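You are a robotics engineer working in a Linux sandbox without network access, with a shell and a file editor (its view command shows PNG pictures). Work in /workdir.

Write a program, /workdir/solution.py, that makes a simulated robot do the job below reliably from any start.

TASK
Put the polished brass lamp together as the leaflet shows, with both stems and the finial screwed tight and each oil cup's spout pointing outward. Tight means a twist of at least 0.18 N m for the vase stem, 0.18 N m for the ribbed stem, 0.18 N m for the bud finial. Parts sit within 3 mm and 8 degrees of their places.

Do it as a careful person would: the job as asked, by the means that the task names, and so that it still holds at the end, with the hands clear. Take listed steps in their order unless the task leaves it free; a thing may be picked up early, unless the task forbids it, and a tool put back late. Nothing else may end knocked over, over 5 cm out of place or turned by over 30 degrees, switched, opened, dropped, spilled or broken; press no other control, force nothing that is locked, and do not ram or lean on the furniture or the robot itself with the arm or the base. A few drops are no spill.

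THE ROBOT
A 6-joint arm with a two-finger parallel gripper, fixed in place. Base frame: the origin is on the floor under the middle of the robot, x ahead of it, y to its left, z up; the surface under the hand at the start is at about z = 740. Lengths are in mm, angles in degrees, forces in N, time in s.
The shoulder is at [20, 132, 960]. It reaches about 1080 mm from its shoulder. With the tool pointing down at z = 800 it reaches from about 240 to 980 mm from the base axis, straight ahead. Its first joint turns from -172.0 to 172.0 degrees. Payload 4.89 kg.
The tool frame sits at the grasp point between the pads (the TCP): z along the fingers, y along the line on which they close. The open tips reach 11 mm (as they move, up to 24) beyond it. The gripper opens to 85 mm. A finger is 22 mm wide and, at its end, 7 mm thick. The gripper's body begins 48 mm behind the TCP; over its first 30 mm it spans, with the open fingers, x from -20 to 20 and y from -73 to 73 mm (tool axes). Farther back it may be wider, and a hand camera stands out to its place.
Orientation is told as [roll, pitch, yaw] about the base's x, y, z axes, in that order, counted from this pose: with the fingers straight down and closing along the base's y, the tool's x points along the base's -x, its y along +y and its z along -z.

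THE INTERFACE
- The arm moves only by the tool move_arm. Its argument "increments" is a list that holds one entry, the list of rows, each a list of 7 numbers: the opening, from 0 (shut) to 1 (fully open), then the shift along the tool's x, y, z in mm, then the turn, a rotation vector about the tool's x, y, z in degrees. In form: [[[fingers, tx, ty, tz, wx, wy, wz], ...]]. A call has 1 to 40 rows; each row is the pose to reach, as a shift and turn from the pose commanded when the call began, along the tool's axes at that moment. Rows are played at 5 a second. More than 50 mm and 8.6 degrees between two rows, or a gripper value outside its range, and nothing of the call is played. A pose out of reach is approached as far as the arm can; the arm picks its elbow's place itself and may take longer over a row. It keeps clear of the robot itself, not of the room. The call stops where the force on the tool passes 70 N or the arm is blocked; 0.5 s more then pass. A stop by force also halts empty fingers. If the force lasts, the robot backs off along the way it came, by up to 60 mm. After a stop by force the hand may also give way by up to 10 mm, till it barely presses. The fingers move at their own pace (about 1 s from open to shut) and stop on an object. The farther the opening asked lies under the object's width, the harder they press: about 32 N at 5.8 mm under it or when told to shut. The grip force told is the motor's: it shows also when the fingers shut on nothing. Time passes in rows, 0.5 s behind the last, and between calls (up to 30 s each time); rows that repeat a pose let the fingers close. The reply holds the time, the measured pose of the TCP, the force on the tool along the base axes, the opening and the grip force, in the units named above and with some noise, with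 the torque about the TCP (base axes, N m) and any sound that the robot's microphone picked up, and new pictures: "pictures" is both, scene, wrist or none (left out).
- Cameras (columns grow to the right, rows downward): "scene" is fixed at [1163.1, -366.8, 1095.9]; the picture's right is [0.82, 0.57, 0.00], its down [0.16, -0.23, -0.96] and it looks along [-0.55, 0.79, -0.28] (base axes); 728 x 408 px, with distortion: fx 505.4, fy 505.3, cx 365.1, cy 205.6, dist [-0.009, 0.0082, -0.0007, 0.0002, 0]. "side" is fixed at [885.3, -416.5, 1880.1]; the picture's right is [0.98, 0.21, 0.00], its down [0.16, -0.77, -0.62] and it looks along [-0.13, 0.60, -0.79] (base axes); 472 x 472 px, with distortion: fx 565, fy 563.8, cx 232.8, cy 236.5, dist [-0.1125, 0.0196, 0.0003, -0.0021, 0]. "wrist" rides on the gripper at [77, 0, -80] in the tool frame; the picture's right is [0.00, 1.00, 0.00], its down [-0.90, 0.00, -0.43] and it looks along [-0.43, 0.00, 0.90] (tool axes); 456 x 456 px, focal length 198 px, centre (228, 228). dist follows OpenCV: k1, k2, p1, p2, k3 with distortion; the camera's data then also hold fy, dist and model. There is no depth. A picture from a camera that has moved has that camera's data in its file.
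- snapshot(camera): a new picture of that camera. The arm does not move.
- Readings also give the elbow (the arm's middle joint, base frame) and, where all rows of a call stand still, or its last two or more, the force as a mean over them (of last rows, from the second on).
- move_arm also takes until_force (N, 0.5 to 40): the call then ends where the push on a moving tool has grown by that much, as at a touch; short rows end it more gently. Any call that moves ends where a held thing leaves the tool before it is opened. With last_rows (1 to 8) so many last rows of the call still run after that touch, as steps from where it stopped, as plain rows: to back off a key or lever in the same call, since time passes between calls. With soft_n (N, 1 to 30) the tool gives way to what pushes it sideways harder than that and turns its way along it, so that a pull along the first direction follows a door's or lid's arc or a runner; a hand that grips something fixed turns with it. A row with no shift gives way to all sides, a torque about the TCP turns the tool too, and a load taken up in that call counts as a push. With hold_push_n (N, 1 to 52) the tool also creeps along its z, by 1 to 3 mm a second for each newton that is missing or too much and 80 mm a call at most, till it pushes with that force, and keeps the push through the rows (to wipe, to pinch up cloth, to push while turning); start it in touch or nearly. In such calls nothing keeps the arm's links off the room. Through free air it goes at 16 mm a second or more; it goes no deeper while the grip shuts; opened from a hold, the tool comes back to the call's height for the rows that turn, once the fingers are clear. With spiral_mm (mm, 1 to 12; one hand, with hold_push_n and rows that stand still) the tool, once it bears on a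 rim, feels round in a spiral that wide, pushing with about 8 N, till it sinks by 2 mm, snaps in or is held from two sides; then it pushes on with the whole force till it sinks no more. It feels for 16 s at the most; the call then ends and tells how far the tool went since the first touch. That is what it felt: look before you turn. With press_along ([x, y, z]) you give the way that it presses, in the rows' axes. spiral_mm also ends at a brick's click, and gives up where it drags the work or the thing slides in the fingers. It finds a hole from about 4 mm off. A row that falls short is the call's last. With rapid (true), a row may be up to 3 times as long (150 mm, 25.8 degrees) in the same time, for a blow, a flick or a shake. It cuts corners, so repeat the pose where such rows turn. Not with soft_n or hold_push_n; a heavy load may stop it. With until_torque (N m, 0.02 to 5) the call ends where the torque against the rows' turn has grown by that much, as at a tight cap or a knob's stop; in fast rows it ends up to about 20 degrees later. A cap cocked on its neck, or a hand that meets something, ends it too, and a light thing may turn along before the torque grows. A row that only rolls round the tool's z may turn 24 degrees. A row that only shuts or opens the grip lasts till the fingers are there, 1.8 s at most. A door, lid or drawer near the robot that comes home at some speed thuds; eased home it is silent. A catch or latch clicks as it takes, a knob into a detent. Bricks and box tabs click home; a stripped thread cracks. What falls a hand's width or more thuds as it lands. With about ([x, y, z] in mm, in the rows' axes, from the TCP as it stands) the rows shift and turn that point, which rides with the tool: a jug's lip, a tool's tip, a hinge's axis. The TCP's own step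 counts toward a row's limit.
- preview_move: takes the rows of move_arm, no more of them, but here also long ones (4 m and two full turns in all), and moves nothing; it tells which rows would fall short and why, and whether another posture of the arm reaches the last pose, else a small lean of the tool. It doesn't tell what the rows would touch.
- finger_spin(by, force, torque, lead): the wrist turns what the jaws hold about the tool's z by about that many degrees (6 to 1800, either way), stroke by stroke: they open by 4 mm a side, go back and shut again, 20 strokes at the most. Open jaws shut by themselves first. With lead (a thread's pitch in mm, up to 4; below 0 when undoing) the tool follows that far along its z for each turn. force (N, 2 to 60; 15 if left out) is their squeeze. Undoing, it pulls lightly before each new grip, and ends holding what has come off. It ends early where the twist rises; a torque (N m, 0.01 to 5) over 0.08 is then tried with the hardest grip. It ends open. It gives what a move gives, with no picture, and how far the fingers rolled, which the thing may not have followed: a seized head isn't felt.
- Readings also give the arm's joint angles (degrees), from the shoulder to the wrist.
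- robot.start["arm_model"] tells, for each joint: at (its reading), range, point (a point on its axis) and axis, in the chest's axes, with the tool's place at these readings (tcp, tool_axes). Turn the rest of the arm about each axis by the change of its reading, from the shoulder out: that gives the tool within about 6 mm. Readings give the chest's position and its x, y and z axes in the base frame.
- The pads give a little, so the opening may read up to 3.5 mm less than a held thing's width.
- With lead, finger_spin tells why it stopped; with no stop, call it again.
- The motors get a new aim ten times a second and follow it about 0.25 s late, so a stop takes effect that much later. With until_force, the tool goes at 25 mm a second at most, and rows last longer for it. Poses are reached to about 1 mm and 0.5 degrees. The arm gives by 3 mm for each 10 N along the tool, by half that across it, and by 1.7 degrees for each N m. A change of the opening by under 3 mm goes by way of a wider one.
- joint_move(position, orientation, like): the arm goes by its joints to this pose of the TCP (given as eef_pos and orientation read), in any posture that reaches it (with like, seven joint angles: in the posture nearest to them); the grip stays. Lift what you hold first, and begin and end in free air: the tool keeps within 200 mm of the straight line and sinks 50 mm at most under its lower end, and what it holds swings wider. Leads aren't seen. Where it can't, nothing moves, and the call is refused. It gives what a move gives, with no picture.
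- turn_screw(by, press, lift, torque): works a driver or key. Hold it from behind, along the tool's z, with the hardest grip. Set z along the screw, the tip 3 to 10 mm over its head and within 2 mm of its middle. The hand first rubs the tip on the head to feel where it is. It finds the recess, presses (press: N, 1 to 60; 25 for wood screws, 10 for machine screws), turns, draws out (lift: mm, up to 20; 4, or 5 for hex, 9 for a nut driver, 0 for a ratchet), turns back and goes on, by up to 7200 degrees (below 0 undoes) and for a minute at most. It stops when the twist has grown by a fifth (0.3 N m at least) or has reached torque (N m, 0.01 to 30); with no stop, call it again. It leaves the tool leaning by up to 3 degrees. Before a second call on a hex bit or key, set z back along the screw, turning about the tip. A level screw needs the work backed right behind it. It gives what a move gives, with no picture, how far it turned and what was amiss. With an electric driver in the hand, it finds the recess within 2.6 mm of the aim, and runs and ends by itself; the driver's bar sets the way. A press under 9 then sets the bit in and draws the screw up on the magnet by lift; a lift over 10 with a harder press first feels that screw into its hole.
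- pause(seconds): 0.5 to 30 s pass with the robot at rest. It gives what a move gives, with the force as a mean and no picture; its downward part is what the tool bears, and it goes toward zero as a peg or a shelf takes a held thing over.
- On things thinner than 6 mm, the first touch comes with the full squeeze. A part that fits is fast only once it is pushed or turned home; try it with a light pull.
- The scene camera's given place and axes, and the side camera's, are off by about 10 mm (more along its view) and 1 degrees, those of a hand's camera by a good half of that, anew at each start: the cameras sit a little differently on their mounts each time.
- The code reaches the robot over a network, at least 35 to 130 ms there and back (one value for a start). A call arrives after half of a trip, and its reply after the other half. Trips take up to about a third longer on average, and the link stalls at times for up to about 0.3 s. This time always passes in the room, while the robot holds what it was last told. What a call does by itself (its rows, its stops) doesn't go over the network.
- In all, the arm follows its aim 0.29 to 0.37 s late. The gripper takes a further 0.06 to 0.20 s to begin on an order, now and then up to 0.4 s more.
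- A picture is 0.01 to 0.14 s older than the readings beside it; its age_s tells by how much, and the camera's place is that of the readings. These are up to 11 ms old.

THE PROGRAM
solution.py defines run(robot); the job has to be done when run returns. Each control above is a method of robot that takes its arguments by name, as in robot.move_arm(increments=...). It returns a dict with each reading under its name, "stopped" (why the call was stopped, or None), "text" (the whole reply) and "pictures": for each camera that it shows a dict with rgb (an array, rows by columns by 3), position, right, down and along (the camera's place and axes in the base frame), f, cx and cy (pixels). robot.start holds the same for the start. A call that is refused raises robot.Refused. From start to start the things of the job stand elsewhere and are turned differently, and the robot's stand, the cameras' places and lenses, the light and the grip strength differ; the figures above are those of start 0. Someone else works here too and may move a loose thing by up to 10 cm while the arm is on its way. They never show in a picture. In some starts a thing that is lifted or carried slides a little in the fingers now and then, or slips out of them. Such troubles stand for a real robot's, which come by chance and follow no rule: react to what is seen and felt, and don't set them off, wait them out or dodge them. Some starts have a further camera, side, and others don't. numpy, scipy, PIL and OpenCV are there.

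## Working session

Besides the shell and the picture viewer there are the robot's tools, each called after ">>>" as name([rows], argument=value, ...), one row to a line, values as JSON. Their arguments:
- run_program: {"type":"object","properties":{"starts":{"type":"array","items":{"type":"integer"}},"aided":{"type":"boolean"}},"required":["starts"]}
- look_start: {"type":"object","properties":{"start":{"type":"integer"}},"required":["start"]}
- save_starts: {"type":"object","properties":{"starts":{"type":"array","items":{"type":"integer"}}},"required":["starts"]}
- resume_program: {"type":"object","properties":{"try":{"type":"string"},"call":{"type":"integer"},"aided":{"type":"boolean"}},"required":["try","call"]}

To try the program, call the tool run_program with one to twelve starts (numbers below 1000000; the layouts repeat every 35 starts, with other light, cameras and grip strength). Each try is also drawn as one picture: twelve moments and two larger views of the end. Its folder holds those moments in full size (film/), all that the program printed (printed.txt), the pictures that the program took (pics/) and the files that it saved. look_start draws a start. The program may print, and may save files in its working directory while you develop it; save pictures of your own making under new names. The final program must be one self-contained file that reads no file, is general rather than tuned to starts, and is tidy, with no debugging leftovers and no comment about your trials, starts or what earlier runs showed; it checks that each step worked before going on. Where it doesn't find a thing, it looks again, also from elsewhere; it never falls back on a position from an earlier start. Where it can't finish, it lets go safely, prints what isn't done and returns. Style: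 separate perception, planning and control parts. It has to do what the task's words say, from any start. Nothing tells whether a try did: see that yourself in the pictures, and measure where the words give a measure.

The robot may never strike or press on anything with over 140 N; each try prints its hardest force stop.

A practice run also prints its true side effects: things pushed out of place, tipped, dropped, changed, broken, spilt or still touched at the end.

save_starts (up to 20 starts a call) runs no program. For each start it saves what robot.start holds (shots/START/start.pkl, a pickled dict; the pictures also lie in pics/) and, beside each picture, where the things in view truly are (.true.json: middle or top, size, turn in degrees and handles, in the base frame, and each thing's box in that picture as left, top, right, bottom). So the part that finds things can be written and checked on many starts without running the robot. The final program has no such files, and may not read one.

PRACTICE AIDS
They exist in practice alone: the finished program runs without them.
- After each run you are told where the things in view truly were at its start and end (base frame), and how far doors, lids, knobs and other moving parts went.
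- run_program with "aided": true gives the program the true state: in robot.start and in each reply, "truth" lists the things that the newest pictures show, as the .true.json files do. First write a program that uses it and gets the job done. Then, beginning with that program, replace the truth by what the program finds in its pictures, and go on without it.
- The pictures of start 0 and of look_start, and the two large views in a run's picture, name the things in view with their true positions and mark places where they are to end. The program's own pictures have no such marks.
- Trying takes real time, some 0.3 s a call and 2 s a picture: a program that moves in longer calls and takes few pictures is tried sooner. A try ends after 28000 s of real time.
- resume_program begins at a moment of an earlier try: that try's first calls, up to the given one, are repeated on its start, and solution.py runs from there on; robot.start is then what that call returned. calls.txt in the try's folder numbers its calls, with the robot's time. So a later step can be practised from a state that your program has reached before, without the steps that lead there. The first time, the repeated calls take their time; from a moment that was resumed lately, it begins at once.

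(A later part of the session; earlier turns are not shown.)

```bash
cd /workdir && cat src/30_control.py && sed -n 1,330p src/40_job.py
```

```text
# ======================================================================================
# Control
# ======================================================================================

FINGERS_DOWN = np.diag([-1.0, 1.0, -1.0])


class Arm:
    """The robot's controls, in poses of the base frame."""

    def __init__(self, robot):
        self.robot = robot
        self.reading = robot.start
        self.aperture = min(self.width, OPEN)
        self.holding = 0.0      # the width of what is being carried

    @property
    def pose(self):
        turn = Rotation.from_euler("xyz", self.reading["orientation"], degrees=True).as_matrix()
        return Pose(np.array(self.reading["eef_pos"], float), turn @ FINGERS_DOWN)

    @property
    def width(self):
        return self.reading["width"]

    @property
    def stopped(self):
        return self.reading["stopped"] or ""

    def call(self, control, **arguments):
        try:
            self.reading = getattr(self.robot, control)(**arguments)
        except self.robot.Refused as refusal:
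            raise Setback(f"the robot refused a call: {refusal}") from refusal
        slipped = abs(self.width - self.holding) > 3.0 or "left the tool" in self.stopped
        if self.holding and slipped:
            self.holding = 0.0
            raise Setback("the part has slipped in the fingers, or out of them")

    def play(self, rows, **options):
        rows = [[self.aperture / OPEN, *map(float, row)] for row in rows]
        self.call("move_arm", increments=[rows], **options)

    def follow(self, poses, **options):
        """Plays the poses, one to a row. Returns False if the robot stopped on the way."""
        for first in range(0, len(poses), 40):
            back = self.pose.inverse()
            steps = [back.then(pose) for pose in poses[first:first + 40]]
            self.play([np.r_[step.p, Rotation.from_matrix(step.R).as_rotvec(degrees=True)]
                       for step in steps], **options)
            if self.stopped:
                return False
        return True

    def move(self, *waypoints, step=40.0):
        """Goes through the waypoints, and halts at each so that no corner is cut."""
        poses, start = [], self.pose
        for goal in waypoints:
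            leg = between(start, goal, step, 7.0)
            poses += [leg.at(k) for k in range(len(leg.p))] + [goal] * 2
            start = goal
        arrived = self.follow(poses)
        if arrived and 8 < np.linalg.norm(self.pose.p - start.p) < 40:
            arrived = self.follow([start] * 3)
        if not arrived or np.linalg.norm(self.pose.p - start.p) > 8:
            raise Setback(self.stopped or "the arm fell short of its aim")

    def feel(self, goal, force, step):
        """Goes straight to goal. Returns True if it touched something first."""
        leg = between(self.pose, goal, step, 2.0)
        return not self.follow([leg.at(k) for k in range(len(leg.p))], until_force=force)

    def trim(self, goal, tolerance, tries=6):
        """Repeats a small correction until the hand is close to goal."""
        for _ in range(tries):
            error = self.pose.p - goal.p
            if max(np.hypot(*error[:2]), abs(error[2])) < tolerance:
                return
            self.move(goal)

    def grip(self, aperture):
        """Sets the fingers; 0 squeezes."""
        self.aperture, self.holding = min(aperture, OPEN), 0.0
        self.play(np.zeros((3, 6)))

    def let_go(self):
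        self.grip(self.width + JAW_ROOM)

    def press_down(self, depth, **options):
        """Creeps along the fingers, by about that depth, until the load bears."""
        self.play(np.zeros((int(depth / 3) + 7, 6)), hold_push_n=6.0, **options)

    def spin(self, angle, torque):
        """Turns what is between the fingers along its thread.

        Returns the angle rolled, and the twist at which it stopped (0 if it did not stop).
        """
        self.holding = 0.0
        self.call("finger_spin", by=angle, force=20, torque=torque, lead=PITCH * np.sign(angle))
        self.aperture = self.width
        rolled = abs(self.reading.get("fingers rolled", 0.0))
        if "torque asked for" in self.stopped:
            return rolled, torque
        figure = re.search(r"([\d.]+) N m", self.stopped)
        return rolled, float(figure[1]) if figure else 0.0

    def swivel(self, pivot, angle):
        """Turns the hand slowly about the vertical through pivot."""
        hand = self.pose.shifted(-pivot)
        shares = np.r_[np.linspace(0, 1, int(abs(angle) / 3) + 3)[1:], 1, 1]
        poses = [Pose(pivot, rotation(UP * angle * share)).then(hand) for share in shares]
        if not self.follow(poses):
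            raise Setback(self.stopped)

    def picture(self):
        return self.robot.snapshot(camera="wrist")["pictures"]["wrist"]
# ======================================================================================
# The job
# ======================================================================================

FULL_TWIST = 0.5    # aimed at, as the wrist reads it while it turns
LEAST_TWIST = 0.27  # the least such reading that leaves a part tight
MOST_SLIDE = 13.0   # how far a part can slide in the fingers and still be held
SHUT = 1.5          # fingers that close farther than this hold nothing
AIMED = 3.5         # by how much a cup or the bowl may be turned from its place when put on
STILL_AIMED = 6.5   # the same at the end
MOST_SWIVEL = 45.0  # the hand has no room to turn a cup farther on its peg
MOST_SETBACKS = 14  # in a row, without a part added to the lamp
MOST_STEPS = 250
TROUBLES = (Setback, ValueError, IndexError, cv2.error)


def without(kinds, parts):
    """The kinds that are left when one is struck out for each of the parts."""
    kinds = list(kinds)
    for part in parts:
        kinds.remove(part.kind)
    return kinds


def move_together(parts, pose):
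    """Notes that the first of the parts has this pose now, and that the others have gone along."""
    change = pose.then(parts[0].pose.inverse())
    for part in parts:
        part.pose = change.then(part.pose)


class Lookout:
    """Keeps track of where the parts are, and moves the hand among them."""

    def __init__(self, robot):
        self.arm = Arm(robot)
        self.mount = np.zeros(6)
        self.lens = self.look()
        self.table = TableMap()
        self.loose = []     # parts on the table
        self.lamp = []      # parts in their places, from the foot up
        self.load = None    # the part in the hand, with its pose in the tool frame
        self.surveyed = False
        self.setbacks = 0

    @property
    def remaining(self):
        return without(ORDER, self.lamp)

    @property
    def missing(self):
        return without(self.remaining, self.loose)

    @property
    def ring(self):
        return next((part for part in self.lamp if part.kind is RING), None)

    def others(self, part=None):
        return [other for other in self.loose + self.lamp if other is not part]

    def room(self, part=None):
        return Room(self.others(part), self.table.leaflet, 0.0 if self.surveyed else RIBBED.height)

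    def travel(self, goal):
        opening = max(self.arm.width, self.arm.aperture)
        route = Route(self.room(), self.arm.pose, goal, opening, self.load)
        self.arm.move(*route.waypoints(), step=30.0 if self.load else 45.0)

    def withdraw(self):
        """Takes the hand, and its load with it, out of a tight place."""
        pose = plan_withdrawal(self.room(), self.arm.pose, self.arm.width, self.load)
        if pose is not None:
            self.arm.move(pose, step=14.0)

    def look(self):
        return View(self.arm.picture(), self.arm.pose, self.arm.width, self.mount)

    def look_from(self, pose):
        self.travel(pose)
        if self.arm.aperture < OPEN:
            self.arm.grip(OPEN)
        return self.look()

    def look_at(self, target, radius, distance, **wishes):
        return self.look_from(
            plan_view(self.room(), self.arm.pose, self.lens, target, radius, distance, **wishes))

    def sweep(self):
        """Pictures from high up, as far as the table goes; each setback changes their places."""
        span, roll = (700, 640, 760)[self.setbacks % 3], (90, -90, 45, -45)[self.setbacks % 4]
        views, first = [], bearing(self.arm.pose.p - SHOULDER)
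        for angles in (first + np.arange(0, 141, 20), first - np.arange(20, 141, 20)):
            for angle in angles[np.abs(angles) < 150]:
                ahead = self.table.cells[self.table.top()] - SHOULDER
                ahead = ahead[np.abs(wrap(bearing(ahead) - angle)) < 11]
                if views and np.sum(np.hypot(*ahead[:, :2].T) < 1100) < 200:
                    break
                views.append(self.look_from(overhead(angle, span, roll)))
                self.table.add(views[-1])
        return views

    def calibrate(self, overview):
        """Fits the hand camera's mount to pictures of the foot or the drip plate."""
        discs = [part for view in overview for blob in find_blobs(view, self.table, [])
                 for part in [match_blob(FOOT, blob)]
                 if blob.whole and part is not None and agreement(part, [view]) > 0.7]
        if not discs:
            raise Setback("neither the foot nor the drip plate was seen")
        place = min(discs, key=lambda part: abs(flat_distance(part.pose.p, SHOULDER) - 600)).pose.p
        inward = bearing(SHOULDER - place)
        looks = (120, 225, 20), (60, 320, 0), (0, 225, 20), (0, 215, 0), (-120, 225, 20)
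        views = [self.look_at(place, FOOT.radius, far, slant=slant, roll=roll, side=inward - roll)
                 for roll, far, slant in looks]
        self.mount = fit_mount(place, views).mount
        for view in [self.lens, *overview, *views]:
            view.set_mount(self.mount)
        return views

    def follow_lamp(self, view, tolerance):
        """Finds the lamp in the view, in case it has been moved. Returns whether it was seen."""
        lamp = joined(self.lamp)
        fit = fit_outline(lamp, [view], self.loose)
        if fit.support < 0.7:
            guesses = [centred_on(lamp, blob) for blob in find_blobs(view, self.table, self.loose)
                       if flat_distance(blob.place, lamp.pose.p) < 250]
            fits = [fit_outline(guess, [view], self.loose, reaches=(20, 12, 6, 3, 2, 2))
                    for guess in guesses]
            fit = max([fit, *fits], key=lambda fit: fit.support)
        if fit.support > 0.5 and max(flat_distance(fit.pose.p, lamp.pose.p),
                                     0.75 * abs(wrap(fit.pose.yaw - lamp.pose.yaw))) > tolerance:
            move_together(self.lamp, fit.pose)
        return fit.support > 0.5

    def measure_lamp(self, tolerance=3.5):
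        lamp = joined(self.lamp)
        wishes = dict(slant=15, side=100 * self.setbacks) if self.setbacks > 1 else {}
        view = self.look_at(lamp.pose.p + UP * 40, lamp.kind.radius + 6,
                            180 + 0.8 * lamp.kind.height, **wishes)
        if not self.follow_lamp(view, tolerance):
            raise Setback("the lamp was not seen in its place")

    def measure_ring(self):
        """Finds the ring, with the cups on it; it turns along a little when a part is screwed."""
        parts = [part for part in self.lamp if part.kind in (RING, CUP)]
        others = [other for other in self.others() if other not in parts]
        crown = joined(parts)
        view = self.look_at(crown.pose.p, crown.kind.radius + 10, 215 + 15 * self.setbacks)
        fits = [fit_outline(crown.turned(turn), [view], others, reaches=(14, 8, 5, 3, 2, 2))
                for turn in (0, -18, 18, 36)]
        fit = max(fits, key=lambda fit: fit.support * fit.count)
        if fit.support < 0.5:
            raise Setback("the ring was not seen in its place")
        move_together(parts, fit.pose)

    def turn_error(self, part):
        """How far a cup or the bowl is turned from its place; None if it is not seen there."""
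        kind, ring = part.kind, self.ring.pose
        outward = bearing(part.pose.p - (ring.p if kind is CUP else SHOULDER))
        looks = {CUP: ((0, None), (25, outward), (25, outward + 90), (25, outward - 90)),
                 BOWL: ((40, outward + 90), (40, outward - 90), (30, outward + 180))}
        for slant, side in looks[kind]:
            view = self.look_at(part.middle(), kind.radius + 6, 150, slant=slant, side=side)
            fit = fit_any_turn(part, [view], self.others(part), reaches=(12, 8, 5, 3, 2, 2))
            if fit.support > 0.7 and fit.count > 30 and flat_distance(fit.pose.p, part.pose.p) < 6:
                wanted = bearing(fit.pose.p - ring.p) if kind is CUP else ring.yaw + BOWL_TURN
                return wrap(fit.pose.yaw - wanted, kind.period)
        return None

    def search(self, views, wanted, attempt):
        """Looks closely at all brass in the views that no known part explains."""
        slant, turn = ((25, None), (5, None), (35, 90), (35, 270))[attempt]
        known, guesses = self.others(), []
        hints = [blob.place for view in views for blob in find_blobs(view, self.table, known)
                 if view.scale(blob.place) < 2.8]
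        while hints:
            place = min(hints, key=lambda hint: flat_distance(hint, self.arm.pose.p))
            side = turn and turn + bearing(place - SHOULDER)
            views.append(self.look_at(place, 45, 225, slant=slant, side=side))
            guesses += guess_parts(views[-1], self.table, wanted, known,
                                   fallen=bool(self.setbacks or attempt), split=attempt > 0)
            sure = [part for part in guesses if agreement(part, views, known) > 0.72]
            hints = [hint for hint in hints if flat_distance(hint, place) > 30 and all(
                flat_distance(hint, part.middle()) > part.kind.radius + 18 for part in sure)]
        return choose_parts(guesses, views, wanted, known)

    def survey(self):
        """Finds the lamp and every part that is not yet in it."""
        views = self.sweep()
        if self.table.leaflet is None:
            self.table.finish()
        if not self.mount.any():
            views += self.calibrate(views)
        if self.lamp:
            middle = self.lamp[0].middle()
            self.follow_lamp(min(views, key=lambda view: flat_distance(view.camera.p, middle)), 8.0)
        afresh = self.setbacks % 5 == 4
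        self.loose = [part for part in self.loose
                      if not afresh and agreement(part, views, self.others(part)) > 0.65]
        for attempt in range(4):
            if self.missing and self.lamp and attempt == 2:
                views += [self.look_at(self.lamp[0].pose.p, 130, 330, slant=35, side=side)
                          for side in (0, 120, 240)]
            if self.missing:
                self.loose += self.search(views, self.missing, attempt)
        self.surveyed = True
        if self.lamp:
            self.measure_lamp(tolerance=1.5)
        if self.ring:
            self.measure_ring()

    def locate(self, part):
        """Measures a loose part's pose from close by, and makes sure of the room around it."""
        kind, others = part.kind, self.others(part)
        distance = 105 + 1.1 * kind.radius + 0.3 * kind.height
        for attempt in range(3):
            radius = max(kind.radius, 0.6 * kind.height * part.tipped) + 6
            views = [self.look_at(part.middle(), radius, distance)]
            guesses = [part, *guess_parts(views[0], self.table, [kind], others, split=attempt > 0)]
            found = choose_parts(guesses, views, [kind], others)
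            if found and (found[0].tipped or views[0].slant(found[0].middle()) > 18 or attempt):
                middle = found[0].middle()
                side = bearing(views[0].camera.p - middle) + 90
                views.append(self.look_at(middle, kind.radius + 12, distance, slant=35, side=side))
                guesses += guess_parts(views[1], self.table, [kind], others, split=attempt > 0)
                found = choose_parts(guesses, views, [kind], others)
            if not found:
                continue
            fit = fit_any_turn(found[0], views, others, reaches=(10, 5, 3, 2, 2))
            before, part.pose = part.middle(), fit.pose
            strays = [blob for blob in find_blobs(views[0], self.table, self.others(), 10)
                      if flat_distance(blob.place, part.pose.p) < 150]
            if strays and self.setbacks < 3:
                raise Setback(f"something has been moved near the {kind.name}")
            if flat_distance(before, part.middle()) < 25 and fit.support > 0.6:
                return
        if part in self.loose:
            self.loose.remove(part)
        raise Setback(f"the {kind.name} is not where it was")


class Handler(Lookout):
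    """Takes parts up from the table and sets them down."""

    def __init__(self, robot):
        super().__init__(robot)
        self.grasp = None

    def reach_round(self, part, grasp, check=True):
        """Brings the open fingers to both sides of the part."""
        arm, name = self.arm, part.kind.name
        arm.grip(grasp.width + JAW_ROOM)
        self.travel(grasp.pose.shifted(grasp.approach))
        if check:
            fit = fit_outline(part, [self.look()], self.others(part), reaches=(6, 3, 2))
            if fit.support < 0.4 or part.distance_to(Part(part.kind, fit.pose)) > 3.5:
                raise Setback(f"the {name} is not under the hand")
        if arm.feel(grasp.pose, 4.0, 4.0) and np.linalg.norm(arm.pose.p - grasp.pose.p) > 3:
            raise Setback(f"the hand met something on its way to the {name}")
        arm.trim(grasp.pose, 0.6)

    def squeeze(self, part, grasp):
        self.arm.grip(0.0)
        leeway = 8.0 if part.tipped else 0.0
        if not -3.5 - leeway < self.arm.width - grasp.width < 2.5 + leeway:
            raise Setback(f"the fingers did not close properly on the {part.kind.name}")

    def lift(self, part, grasp):
        held = self.arm.pose.inverse().then(part.pose)
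        held.p[1] = grasp.pose.inverse().then(part.pose).p[1]   # the closing fingers centre it
        self.load, self.grasp, self.arm.holding = Part(part.kind, held), grasp, self.arm.width
        self.arm.move(self.arm.pose.raised(12), step=6.0)

    def pick(self, part, grasp):
        self.reach_round(part, grasp)
        self.squeeze(part, grasp)
        self.loose.remove(part)
        self.lift(part, grasp)

    def release(self):
        self.load = None
        self.arm.let_go()

    def set_down(self):
        """Puts the load on a free spot of the table that is well within reach."""
        kind = self.load.kind
        pose = plan_parking(self.table, self.load, self.grasp, self.arm.pose, self.loose, self.lamp)
        self.travel(pose.raised(HOVER + 6))
        self.arm.feel(pose.raised(-2 if tip_height(pose, self.grasp.width) > 3 else 0),
                      2.0 + 0.03 * kind.radius, 1.5)
        part = Part(kind, self.arm.pose.then(self.load.pose))
        axes = part.pose.R if part.tipped else rotation(UP * part.pose.yaw)
        self.loose.append(Part.resting(kind, part.middle(), axes))
        self.release()
        self.withdraw()

    def bring_in(self, part):
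        """Moves a part toward where it stands upright and can be taken from straight above."""
        self.locate(part)
        if plan_any_grasp(self.room(part), part) is None:
            part = self.in_the_way(part)
            self.locate(part)
        grasp = plan_any_grasp(self.room(part), part)
        if grasp is None:
            raise Setback(f"the {part.kind.name} cannot be reached")
        self.pick(part, grasp)
        self.set_down()

    def in_the_way(self, part):
        """The nearest of the neighbours that keep the hand from this part."""
        near = [other for other in self.loose if other is not part and part.distance_to(other) < 220
                and plan_any_grasp(self.room(other), other)]
        near.sort(key=lambda other: part.distance_to(other) - other.kind.radius)
        for count, other in enumerate(near, 1):
            rest = [thing for thing in self.others(part) if thing not in near[:count]]
            if plan_any_grasp(Room(rest, self.table.leaflet), part):
                return other
        raise Setback(f"the {part.kind.name} cannot be reached")

    def most_awkward(self):
        """Of the parts that could not be fetched where they lie, the one with the most room.

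        A part that is beyond the arm's reach does not hold up the steps before its own.
        """
        def room_to_grasp(part):
            grasp = plan_any_grasp(self.room(part), part)
            return grasp.gap if grasp else -1.0

        site = lamp_site(self.lamp[0])
        awkward = [part for part in self.loose
                   if not is_handy(part, [other for other in self.loose if other is not part], site,
```

```bash
cd /workdir && sed -n 330,600p src/40_job.py; cat dev/mock.py; cat tmp/t170.py; cat build.sh
```

```text
                   if not is_handy(part, [other for other in self.loose if other is not part], site,
                                   self.table.leaflet, self.arm.pose)
                   and plan_any_grasp(Room([], None), part)]
        return max(awkward, key=room_to_grasp, default=None)

    def slide_foot(self):
        """Slides the foot a little way by its rod, so that all of the lamp will be in reach."""
        foot = self.lamp[0]
        self.locate(foot)
        shift = lamp_site(foot) - foot.pose.p
        if not shift.any():
            return
        grasp = plain_grasp(foot, bearing(shift) + 90)
        self.reach_round(foot, grasp)
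        self.squeeze(foot, grasp)
        self.arm.move(Pose(self.arm.pose.p + shift, grasp.pose.R), step=3.0)
        foot.pose = foot.pose.shifted(shift)
        self.arm.grip(30.0)
        self.withdraw()
        self.locate(foot)


class Job(Handler):
    """Builds the lamp."""

    def __init__(self, robot):
        super().__init__(robot)
        self.pending = []   # the steps that are still owed to the part last put on
        self.turned = 0.0   # how far that part has been screwed

    def insert(self):
        """Lowers the load onto its rod or peg until it bears, and returns its place.

        A part that has slid in the fingers bears early. It counts as put on only if it has sunk
        too deep to be standing on top of the rod; else it is set down and taken anew.
        """
        arm, kind = self.arm, self.load.kind
        place, pose = plan_seating(self.room(), self.load, arm.pose, lamp_places(kind, self.lamp))
        above = kind.entry - kind.seat
        depth, seated = above - kind.thread, pose.p[2] + kind.thread
        allowed = np.clip(depth - 2.0, 0.9, MOST_SLIDE)
        self.travel(pose.raised(above + HOVER))
        if not arm.feel(pose.raised(above + 3), 3.0, 3.0):
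            arm.trim(pose.raised(above + 3), 0.5)
        arm.press_down(depth + 3)
        entered = arm.pose.p[2] < seated + depth - 2.0
        if not entered and arm.pose.p[2] < seated + depth + allowed:
            arm.press_down(depth, spiral_mm=4.0)
            entered = "it sank" in arm.stopped
        if entered and arm.pose.p[2] > seated + 2.0:
            arm.press_down(arm.pose.p[2] - seated)
        slide = arm.pose.p[2] - seated
        if entered and -2.5 < slide < allowed:
            return place
        hanging = arm.pose.then(self.load.pose).raised(-max(slide - depth, 0.0))
        self.load.pose = arm.pose.inverse().then(hanging)
        raise Setback(f"the {kind.name} did not come to its seat")

    def screw(self, part, angle):
        """Turns the part on its thread. Returns the twist at which it stopped, 0 if it did not.

        Where the pads slip, the hand goes down the thread alone; it is then raised again.
        """
        rolled, twist = self.arm.spin(angle, FULL_TWIST)
        if self.arm.width < part.kind.width - 3.5:
            self.note_gone(part)
            raise Setback(f"the {part.kind.name} has come off its rod")
        self.turned += rolled
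        sunk = plain_grasp(part, 0.0).pose.p[2] - self.arm.pose.p[2]
        if sunk > 1.5:
            self.arm.move(self.arm.pose.raised(sunk))
        return twist

    def run_down(self, part):
        """Screws the part between the fingers to the end of its thread. Returns the twist there.

        A part that binds early is undone, and one that spins on is pressed onto its thread.
        """
        arm, kind = self.arm, part.kind
        full = 360.0 * kind.thread / PITCH
        for _ in range(8):
            twist = self.screw(part, 1800)
            if twist and self.turned > 0.75 * full:
                return twist
            if twist:
                arm.spin(-self.turned - 90, FULL_TWIST)
                self.turned = 0.0
            if twist or self.turned > full + 900:
                arm.grip(0.0)
                arm.press_down(kind.thread)
        raise Setback(f"the {kind.name} did not come to the end of its thread")

    def tighten(self, part):
        """Screws the part down. Where the pads slip before the full twist, it gets more strokes."""
        arm, kind = self.arm, part.kind
        standing = Part(kind, part.pose.raised(max(kind.thread - PITCH * self.turned / 360.0, 0)))
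        grasp = plain_grasp(standing, arm.pose.yaw)
        if np.linalg.norm(arm.pose.p - grasp.pose.p) > 6:
            grasp = plan_upright_grasp(self.room(part), standing, arm.pose) or grasp
            self.reach_round(standing, grasp, check=False)
        twist = self.run_down(part)
        for _ in range(2):
            if twist < 0.8 * FULL_TWIST:
                twist = max(twist, self.screw(part, 200))
        move_together(self.lamp, Pose.upright(arm.pose.p, self.lamp[0].pose.yaw))
        arm.grip(kind.width + JAW_ROOM)
        self.withdraw()
        if twist < LEAST_TWIST:
            raise Setback(f"the {kind.name} did not come tight")
        print(f"The {kind.name} is screwed down to {twist:.2f} N m.")

    def aim(self, part, tolerance=AIMED):
        """Turns a cup until its spout points outward, or the bowl until its lips match the arms."""
        for _ in range(4):
            error = self.turn_error(part)
            if error is None:
                self.note_gone(part)
                raise Setback(f"the {part.kind.name} was not seen in its place")
            if abs(error) < tolerance:
                return
            inward = abs(error) > MOST_SWIVEL
            room, standing = self.room(part), part.turned(0 if inward else error)
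            grasp = (plan_upright_grasp(room, standing, self.arm.pose)
                     or plan_leaning_grasp(room, standing)
                     or plain_grasp(standing, part.pose.yaw))
            self.reach_round(standing, grasp, check=False)
            self.squeeze(standing, grasp)
            if inward:
                self.note_gone(part)
                self.lift(part.turned(180), grasp)
                raise Setback(f"the {part.kind.name} faces the wrong way and is taken off again")
            self.arm.swivel(part.pose.p, -error)
            self.arm.let_go()
            self.withdraw()
        raise Setback(f"the {part.kind.name} could not be turned the right way")

    def note_seated(self, part):
        """Counts the part to the lamp, and lists the work and the checks that it still needs."""
        self.lamp.append(part)
        self.turned = 0.0
        steps = [partial(self.tighten, part)] if part.kind.thread else []
        steps.append(partial(self.aim, part) if part.kind in (CUP, BOWL) else self.measure_lamp)
        if part.kind in (RING, RIBBED, FINIAL):
            steps.append(self.measure_ring)
        if part.kind is FINIAL:
            steps += [partial(self.aim, cup, STILL_AIMED) for cup in self.lamp if cup.kind is CUP]
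        self.pending[:0] = steps

    def note_gone(self, part):
        """Strikes the part that is being worked on from the lamp, with the steps owed to it."""
        self.lamp.remove(part)
        self.pending = [] if part.kind.thread else self.pending[1:]

    def add_to_lamp(self, kind):
        """Fetches a part of this kind and puts it on; of the cups, one that faces the robot."""
        part = min((part for part in self.loose if part.kind is kind),
                   key=lambda part: abs(wrap(part.pose.yaw - bearing(SHOULDER - part.pose.p))))
        self.locate(part)
        if kind is FOOT:
            self.loose.remove(part)
            self.lamp.append(part)
            return
        places = lamp_places(kind, self.lamp)
        grasp = plan_upright_grasp(self.room(part), part, self.arm.pose, places)
        if grasp is None:
            self.bring_in(part)
            return
        self.pick(part, grasp)
        self.note_seated(Part(kind, self.insert()))
        self.load = None
        if not kind.thread:
            self.arm.let_go()
            self.withdraw()

    def feel_for(self, kind):
        """Tries by touch whether a part that slipped has fallen onto its rod or peg."""
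        for place in lamp_places(kind, self.lamp)[:5 if kind is CUP else 1]:
            part = Part(kind, place.raised(kind.thread))
            grasp = plan_upright_grasp(self.room(), part, self.arm.pose)
            if grasp is None:
                continue
            self.reach_round(part, grasp, check=False)
            self.arm.grip(0.0)
            found = abs(self.arm.width - kind.width) < 3.5
            self.arm.grip(kind.width + JAW_ROOM)
            self.withdraw()
            if found:
                self.note_seated(Part(kind, place))
                return
        raise Setback(f"the {kind.name} was not found")

    def next_step(self):
        if not self.surveyed:
            self.survey()
        elif self.lamp and self.missing and self.missing == self.remaining[:1]:
            self.feel_for(self.missing[0])
        elif self.missing:
            raise Setback("not found: " + ", ".join(kind.name for kind in self.missing))
        elif self.pending:
            self.pending[0]()
            self.pending.pop(0)
            if not self.pending:
                self.setbacks = 0
        elif self.lamp and (part := self.most_awkward()):
            self.bring_in(part)
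        elif len(self.lamp) == 1 and (lamp_site(self.lamp[0]) != self.lamp[0].pose.p).any():
            self.slide_foot()
        else:
            self.add_to_lamp(self.remaining[0])

    def recover(self):
        """Frees the hand after a setback; the table is then looked over again."""
        arm = self.arm
        if arm.aperture == 0.0:
            arm.grip(0.0)
            if arm.width < SHUT:
                self.load = None
            elif self.load is None:
                arm.let_go()
            else:
                arm.holding = arm.width
                self.withdraw()
                self.set_down()
        self.withdraw()         # from among the parts that are known,
        self.surveyed = False
        self.withdraw()         # and on to above any that are not

    def assemble(self):
        step = self.next_step
        for _ in range(MOST_STEPS):
            if not (self.remaining or self.pending) or self.setbacks >= MOST_SETBACKS:
                break
            try:
                step()
                step = self.next_step
            except TROUBLES as trouble:
                print(f"Looking again: {trouble}")
                self.setbacks += 1
                step = self.recover

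    def leave(self):
        """Lets go of what is still held, where it cannot fall, and takes the hand clear."""
        arm = self.arm
        arm.holding = 0.0
        if self.load and arm.width >= SHUT:
            arm.feel(arm.pose.raised(2 - tip_height(arm.pose, arm.width)), 4.0, 4.0)
        self.release()
        self.withdraw()
        if self.lamp:
            side = bearing(self.lamp[0].pose.p - SHOULDER)
            self.travel(overhead(side - np.copysign(35, side), 560, 0))


def run(robot):
    job = Job(robot)
    job.assemble()
    try:
        job.leave()
    except TROUBLES as trouble:
        print(f"The hand could not be taken clear: {trouble}")
    if job.remaining:
        print("Not put on: " + ", ".join(kind.name for kind in job.remaining))
    if job.pending:
        print(f"Not tightened or not checked: {job.lamp[-1].kind.name}")
    if not (job.remaining or job.pending):
        print("The lamp is together.")
exec(open('/workdir/dev/lib.py').read())
import time, traceback, io, contextlib
W=pickle.load(open('tmp/worlds.pkl','rb'))
class FakeArm:
    def __init__(s,job,hand): s.job=job; s.pose=hand; s.width=s.aperture=OPEN; s.holding=0.; s.stopped='x'; s.target=0
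    def move(s,*way,step=40.):
        job=s.job; gone=0
        for goal in way:
            leg=between(s.pose,goal,step,7.)
            ok=reachable(leg,9.)
            if not ok.all(): job.notes.append(f'unreach {traceback.extract_stack()[-2].name}')
            for k in range(len(leg.p)):
                gone+=np.linalg.norm(leg.p[k]-s.pose.p); s.pose=leg.at(k)
                if job.load and s.holding and gone>job.drop_at and job.drop(): s.width=0; s.holding=0; raise Setback('drop')
    def feel(s,goal,force,step): s.move(goal); return False
    def trim(s,*a): pass
    def grip(s,a):
        s.aperture=min(a,OPEN); s.holding=0
        if a: s.width=s.aperture
    def let_go(s): s.grip(s.width+JAW_ROOM)
    def swivel(s,pivot,angle): s.pose=Pose(pivot,rotation(UP*angle)).then(s.pose.shifted(-pivot))
    def press_down(s,depth,**k): s.pose=s.pose.raised(-(depth-3)-3)
    def spin(s,angle,torque):
        t=s.job.lamp[-1].kind.thread; s.pose=tool_pose(s.pose.p-UP*t,-UP,np.array(s.job.rng.uniform(-150,150))); s.width=s.aperture=s.width+14; s.holding=0; return 360*t/PITCH,.5
class Mock(Job):
    def __init__(s,w,rng):
        s.rng=rng; s.arm=FakeArm(s,Pose(*w['hand'])); s.lens=view_of(w['lens']); s.mount=w['lens']['mount']
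        s.table=TableMap(); s.table.inset=w['inset']; s.table.leaflet=Leaflet(Pose(*w['leaflet']))
        s.loose=[Part(KINDS[n],Pose(*p)) for n,p in w['parts']]; s.lamp=[]; s.load=None; s.surveyed=False; s.setbacks=0
        s.grasp=None; s.pending=[]; s.turned=0.; s.notes=[]; s.drop_at=1e9; s.drops=0; s.picks=0
    def free(s,part,gap=3):
        pts=part.pose.apply(part.kind.points[::5]); 
        for o in s.others(part):
            q=o.pose.apply(o.kind.points[::5]); q=q[q[:,2]<TABLE+100]
            if len(q) and cKDTree(q[:,:2]).query(pts[:,:2])[0].min()<gap or flat_distance(o.middle(),part.middle())<max(o.kind.radius,part.kind.radius)*(o.pose.p[2]<TABLE+100): return False
        return s.table.edge_distance(pts).min()>15 and s.table.leaflet.distance(pts).min()>15
    def shove(s,part):
        old=part.pose
        for _ in range(50):
            part.pose=Part(part.kind,old.shifted(heading(np.array(s.rng.uniform(0,360)))*s.rng.uniform(40,100))).turned(s.rng.uniform(-40,40)).pose
            if s.free(part,10) and flat_distance(part.pose.p,SHOULDER)<1020: s.notes.append(f'shove {part.kind.name}'); return
        part.pose=old
    def drop(s):
        held=Part(s.load.kind,s.arm.pose.then(s.load.pose)); k=held.kind; s.drop_at=1e9
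        for _ in range(20):
            tilt=s.rng.choice([0,*k.rests]); R=rotation(UP*s.rng.uniform(0,360))@rotation([0,tilt,0])@rotation(UP*s.rng.uniform(0,360))
            p=Part.resting(k,held.middle()+heading(np.array(s.rng.uniform(0,360)))*s.rng.uniform(0,70),R)
            if s.free(p): s.loose.append(p); s.drops+=1; s.notes.append(f'drop {k.name} {tilt} {flat_distance(p.middle(),SHOULDER):.0f}'); return True
        return False
    def look(s): return s.lens
    def survey(s):
        span,roll=(700,640,760)[s.setbacks%3],(90,-90,45,-45)[s.setbacks%4]
        s.look_from(overhead(bearing(s.arm.pose.p-SHOULDER),span,roll)); s.surveyed=True
        if s.lamp: s.measure_lamp(1.5)
        if s.ring: s.measure_ring()
    def follow_lamp(s,v,t): return True
    def measure_ring(s):
        crown=joined([p for p in s.lamp if p.kind in (RING,CUP)]); s.look_at(crown.pose.p,crown.kind.radius+10,215+15*s.setbacks)
    def locate(s,part):
        k=part.kind; d=105+1.1*k.radius+.3*k.height
        s.look_at(part.middle(),max(k.radius,.6*k.height*part.tipped)+6,d)
        if part.tipped: s.look_at(part.middle(),k.radius+12,d,slant=35,side=s.rng.uniform(0,360))
    def reach_round(s,part,grasp,check=True): Job.reach_round(s,part,grasp,False)
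    def squeeze(s,part,grasp): s.arm.aperture=0.; s.arm.width=grasp.width
    def pick(s,part,grasp):
        s.picks+=1; s.drop_at=1e9; Job.pick(s,part,grasp)
        if s.rng.random()<.12 and s.drops<4: s.drop_at=s.rng.uniform(0,300)
    def set_down(s):
        Job.set_down(s); p=s.loose[-1]
        if p.tipped:
            t=min([0,*p.kind.rests],key=lambda t:abs(t-p.pose.tilt))
            if p.kind is CUP and p.pose.tilt<125: t=61
            ax=p.pose.R[:,2]; p.pose=Part.resting(p.kind,p.middle(),rotation(heading(bearing(ax)+90)*(t-p.pose.tilt))@p.pose.R).pose
    def turn_error(s,part):
        o=bearing(part.pose.p-(s.ring.pose.p if part.kind is CUP else SHOULDER))
        s.look_at(part.middle(),part.kind.radius+6,150,**(dict(slant=0) if part.kind is CUP else dict(slant=40,side=o+90)))
        return s.rng.choice([0,8],p=[.9,.1]) if s.remaining or LATE else 0.
LATE=False
def one(layout,seed):
    rng=np.random.default_rng(seed); job=Mock(W[layout],rng)
    if seed%2: job.shove([p for p in job.loose if p.kind is FOOT][0])
    for _ in range(2): job.shove(job.loose[rng.integers(len(job.loose))])
    out=io.StringIO(); t=time.process_time()
    with contextlib.redirect_stdout(out):
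        try: job.assemble(); job.drop_at=1e9; job.leave()
        except Exception: print('Looking',traceback.format_exc()[-600:])
    why=[l[15:] for l in out.getvalue().split('\n') if l.strip() and not l.startswith('The ') and 'drop' not in l]
    done=not(job.remaining or job.pending)
    print(layout,seed,'ok' if done else 'FAIL',f'picks {job.picks} {time.process_time()-t:.0f}s',{w:why.count(w) for w in why}, [n for n in job.notes if not done or n.startswith('unr')], '' if done else (len(job.lamp),job.lamp and job.lamp[0].pose.p),flush=True)
    return job
if __name__=='__main__':
    MOST_SETBACKS=6
    for seed in range(int(sys.argv[1]),int(sys.argv[2])):
        L=sorted(W); one(L[seed//2%len(L)],seed)
exec(open('/workdir/dev/lib.py').read())
W=pickle.load(open('tmp/worlds.pkl','rb')); w=W[30]
leaf=Leaflet(Pose(*w['leaflet']))
foot=Part(FOOT,Pose.upright([775,574])); fin=Part(FINIAL,Pose.upright([863,543]))
room=Room([foot],leaf)
g=plan_any_grasp(room,fin)
print(g and (g.pose.p,g.pose.R[:,2],g.gap,g.approach))
if g:
    for h in (0,5,10,20): print(h,g.pose.raised(h).inverse().apply(np.array([[775,574,819.]])))
#!/bin/bash
# build.sh [dev [extra file]]
cd /workdir
python - "$@" <<'PY'
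import sys,glob
s='\n\n\n'.join(open(f).read().strip('\n') for f in sorted(glob.glob('src/*.py')))+'\n'
if len(sys.argv)>1:
    s+=open('dev/debug.py').read()
    for f in sys.argv[2:]: s+=open(f).read()
open('solution.py','w').write(s)
compile(s,'solution.py','exec')
PY
```

```bash
cd /workdir && ls runs | tail -5; ls runs/*039* | head -30; for s in 165 170; do f=$(ls -d runs/*039*/*$s* 2>/dev/null | head -1); echo $f; cat $f/printed.txt | head -40; done; cat dev/lib.py; cat tools/endcheck.py; cat tools/ends.py
```

```text
039_start166
039_start167
039_start168
039_start169
039_start170
runs/039_start159:
calls.txt
film
film.png
pics
printed.txt
solution.py

runs/039_start160:
calls.txt
film
film.png
pics
printed.txt
solution.py

runs/039_start161:
calls.txt
film
film.png
pics
printed.txt
solution.py

runs/039_start162:
calls.txt
film
film.png
pics
printed.txt


import sys,pickle,glob,os
os.chdir('/workdir')
exec(''.join(open(f).read()+'\n' for f in sorted(glob.glob('src/*.py'))))
sys.path.insert(0,'tools'); from mont import *
np.set_printoptions(precision=2,suppress=True,linewidth=200)
KINDS={k.name:k for k in ORDER}
def rundir(n): return glob.glob(f'runs/{int(n):03d}_*')[0]
def recs(n): return pickle.load(open(rundir(n)+'/views.pkl','rb'))
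def view_of(r,mount=None): return View(r['picture'],Pose(*r['hand']),r['width'],r['mount'] if mount is None else mount)
def parts_of(r): return [Part(KINDS[n],Pose(*p)) for n,p in r['parts']]
def truth_parts(r):
    out=[]
    for t in r['truth'] or []:
        if t['name'] not in KINDS: continue
        k=KINDS[t['name']]; c=np.array(t['centre'],float)
        yaw=t['yaw']+{'oil cup':-90,'five-armed ring':-90,'lipped bowl':54}.get(k.name,0)
        if k is CUP: c=c-4.5*heading(np.array(float(yaw)))
        if k is RING: c=c-6.3*heading(np.array(float(yaw)))
        out.append(Part(k,Pose.upright(c,yaw,t['foot_top_z'][0]-TABLE)))
    return out
def show(v,parts=(),zoom=1,gamma=.7,crop=None,half=75):
    im=(255*(v.image/255)**gamma).astype(np.uint8)
    if zoom!=1: im=cv2.resize(im,None,fx=zoom,fy=zoom,interpolation=cv2.INTER_CUBIC)
    for p in parts:
        if v.depth(p.pose.p)<20: continue
        P,N=v.outline(p.pieces())
        for u in np.round((v.project(P)+.5)*zoom-.5).astype(int)[::2 if zoom<2 else 1]:
            if (u>=0).all() and (u<456*zoom).all(): im[u[1],u[0]]=(0,255,255)
    if crop is not None:
        c=np.clip(v.project(crop),half,456-half); a=((c-half)*zoom).astype(int); im=im[a[1]:a[1]+2*half*zoom,a[0]:a[0]+2*half*zoom]
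    return im
"""endcheck.py FILE: each line = start, then x y z yaw for foot, plate, large bead, ring, 5 cups, bowl, small bead, vase, ribbed, finial"""
import sys, numpy as np
Z=[779,783,801,870]+[879]*5+[938,956,850,926,983]
w=lambda a,p=360:(a+p/2)%p-p/2
for line in open(sys.argv[1]):
    v=[float(x) for x in line.replace(',',' ').split()]
    if not v: continue
    s,a=int(v[0]),np.array(v[1:]).reshape(14,4)
    ax=a[0,:2]; d=a[:,:2]-ax; r=np.hypot(*d.T)
    cups=a[4:9]; b=np.degrees(np.arctan2(d[4:9,1],d[4:9,0]))
    print(s,'dz max',np.abs(a[:,2]-Z).max(),'| off axis max %.1f'%r[[1,2,9,10,11,12,13]].max(),'| ring %.1f'%r[3],
      '| cup r %.1f..%.1f'%(r[4:9].min(),r[4:9].max()),'| spout vs outward %.1f'%np.abs(w(cups[:,3]-90-b)).max(),
      '| vs arm %.0f'%np.abs(w(cups[:,3]-a[3,3],72)).max(),'| bowl-ring %.0f'%w(a[9,3]-a[3,3],72))
import glob,sys
from PIL import Image, ImageDraw
ims=[]
for d in sorted(glob.glob(f'/workdir/runs/{sys.argv[1]}_start*')):
    im=Image.open(sorted(glob.glob(d+'/film/*.png'))[-1]).convert('RGB').resize((480,300))
    ImageDraw.Draw(im).text((4,2),d.split('start')[-1],fill='red'); ims.append(im)
M=Image.new('RGB',(480*3,300*((len(ims)+2)//3)))
for k,i in enumerate(ims): M.paste(i,(480*(k%3),300*(k//3)))
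M.save(f'/workdir/tmp/ends{sys.argv[1]}.png')cat: /printed.txt: No such file or directory
cat: /printed.txt: No such file or directory
```

```bash
cd /workdir && for s in 165 170; do echo == $s; cat runs/039_start$s/printed.txt | head -40; done; grep -n "" runs/039_start165/calls.txt | sed -n 445,500p | cut -c1-200; python tools/ends.py 039
```

```text
== 165
The vase stem is screwed down to 0.50 N m.
The ribbed stem is screwed down to 0.50 N m.
Looking again: the part has slipped in the fingers, or out of them
Looking again: no free spot for the bud finial
Looking again: the part has slipped in the fingers, or out of them
Looking again: stopped in row 3: the held thing left the tool; the commanded pose is now the measured one
The bud finial is screwed down to 0.50 N m.
The lamp is together.
== 170
Looking again: something has been moved near the bud finial
Looking again: the hand met something on its way to the bud finial
Looking again: the hand met something on its way to the bud finial
Looking again: the hand met something on its way to the bud finial
Looking again: the hand met something on its way to the bud finial
Looking again: the hand met something on its way to the bud finial
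Looking again: the hand met something on its way to the bud finial
Looking again: the hand met something on its way to the bud finial
Looking again: the hand met something on its way to the bud finial
Looking again: the hand met something on its way to the bud finial
Looking again: the hand met something on its way to the bud finial
Looking again: the hand met something on its way to the bud finial
Looking again: the hand met something on its way to the bud finial
Looking again: the hand met something on its way to the bud finial
Not put on: drip plate, large bead, vase stem, five-armed ring, ribbed stem, oil cup, oil cup, oil cup, oil cup, oil cup, lipped bowl, small bead, bud finial
445:445 1185.7 s move_arm
446:446 1185.8 s snapshot
447:447 1188.0 s move_arm
448:448 1188.1 s snapshot
449:449 1190.3 s move_arm
450:450 1190.4 s snapshot
451:451 1196.0 s move_arm
452:452 1196.0 s snapshot
453:453 1198.2 s move_arm
454:454 1198.3 s snapshot
455:455 1202.0 s move_arm
456:456 1202.0 s snapshot
457:457 1205.4 s move_arm
458:458 1205.4 s snapshot
459:459 1207.4 s move_arm
460:460 1207.5 s snapshot
461:461 1211.2 s move_arm
462:462 1211.3 s snapshot
463:463 1215.8 s move_arm
464:464 1215.9 s snapshot
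465:465 1218.6 s move_arm
466:466 1227.0 s move_arm
467:467 1227.1 s snapshot
468:468 1230.1 s move_arm
469:469 1231.8 s move_arm
470:470 1233.5 s move_arm
471:471 1238.9 s move_arm
472:472 1242.8 s move_arm
473:473 1244.5 s move_arm
474:474 1246.4 s move_arm
475:475 1250.9 s move_arm
476:476 1253.0 s move_arm
477:477 1253.1 s snapshot
478:478 1255.5 s move_arm
479:479 1257.5 s move_arm
480:480 1257.6 s snapshot
481:481 1261.2 s move_arm
482:482 1262.5 s move_arm
483:483 1263.8 s move_arm
484:484 1265.1 s move_arm
485:485 1266.8 s move_arm
486:486 1268.5 s move_arm
487:487 1273.3 s move_arm
488:488 1274.8 s move_arm
489:489 1276.2 s move_arm
490:490 1277.5 s move_arm
491:491 1279.8 s move_arm
492:492 1284.3 s move_arm
493:493 1351.5 s finger_spin
494:494 1416.1 s finger_spin
495:495 1462.7 s finger_spin
496:496 1464.0 s move_arm
497:497 1465.9 s move_arm
498:498 1467.9 s move_arm
499:499 1469.8 s move_arm
500:500 1469.9 s snapshot
```

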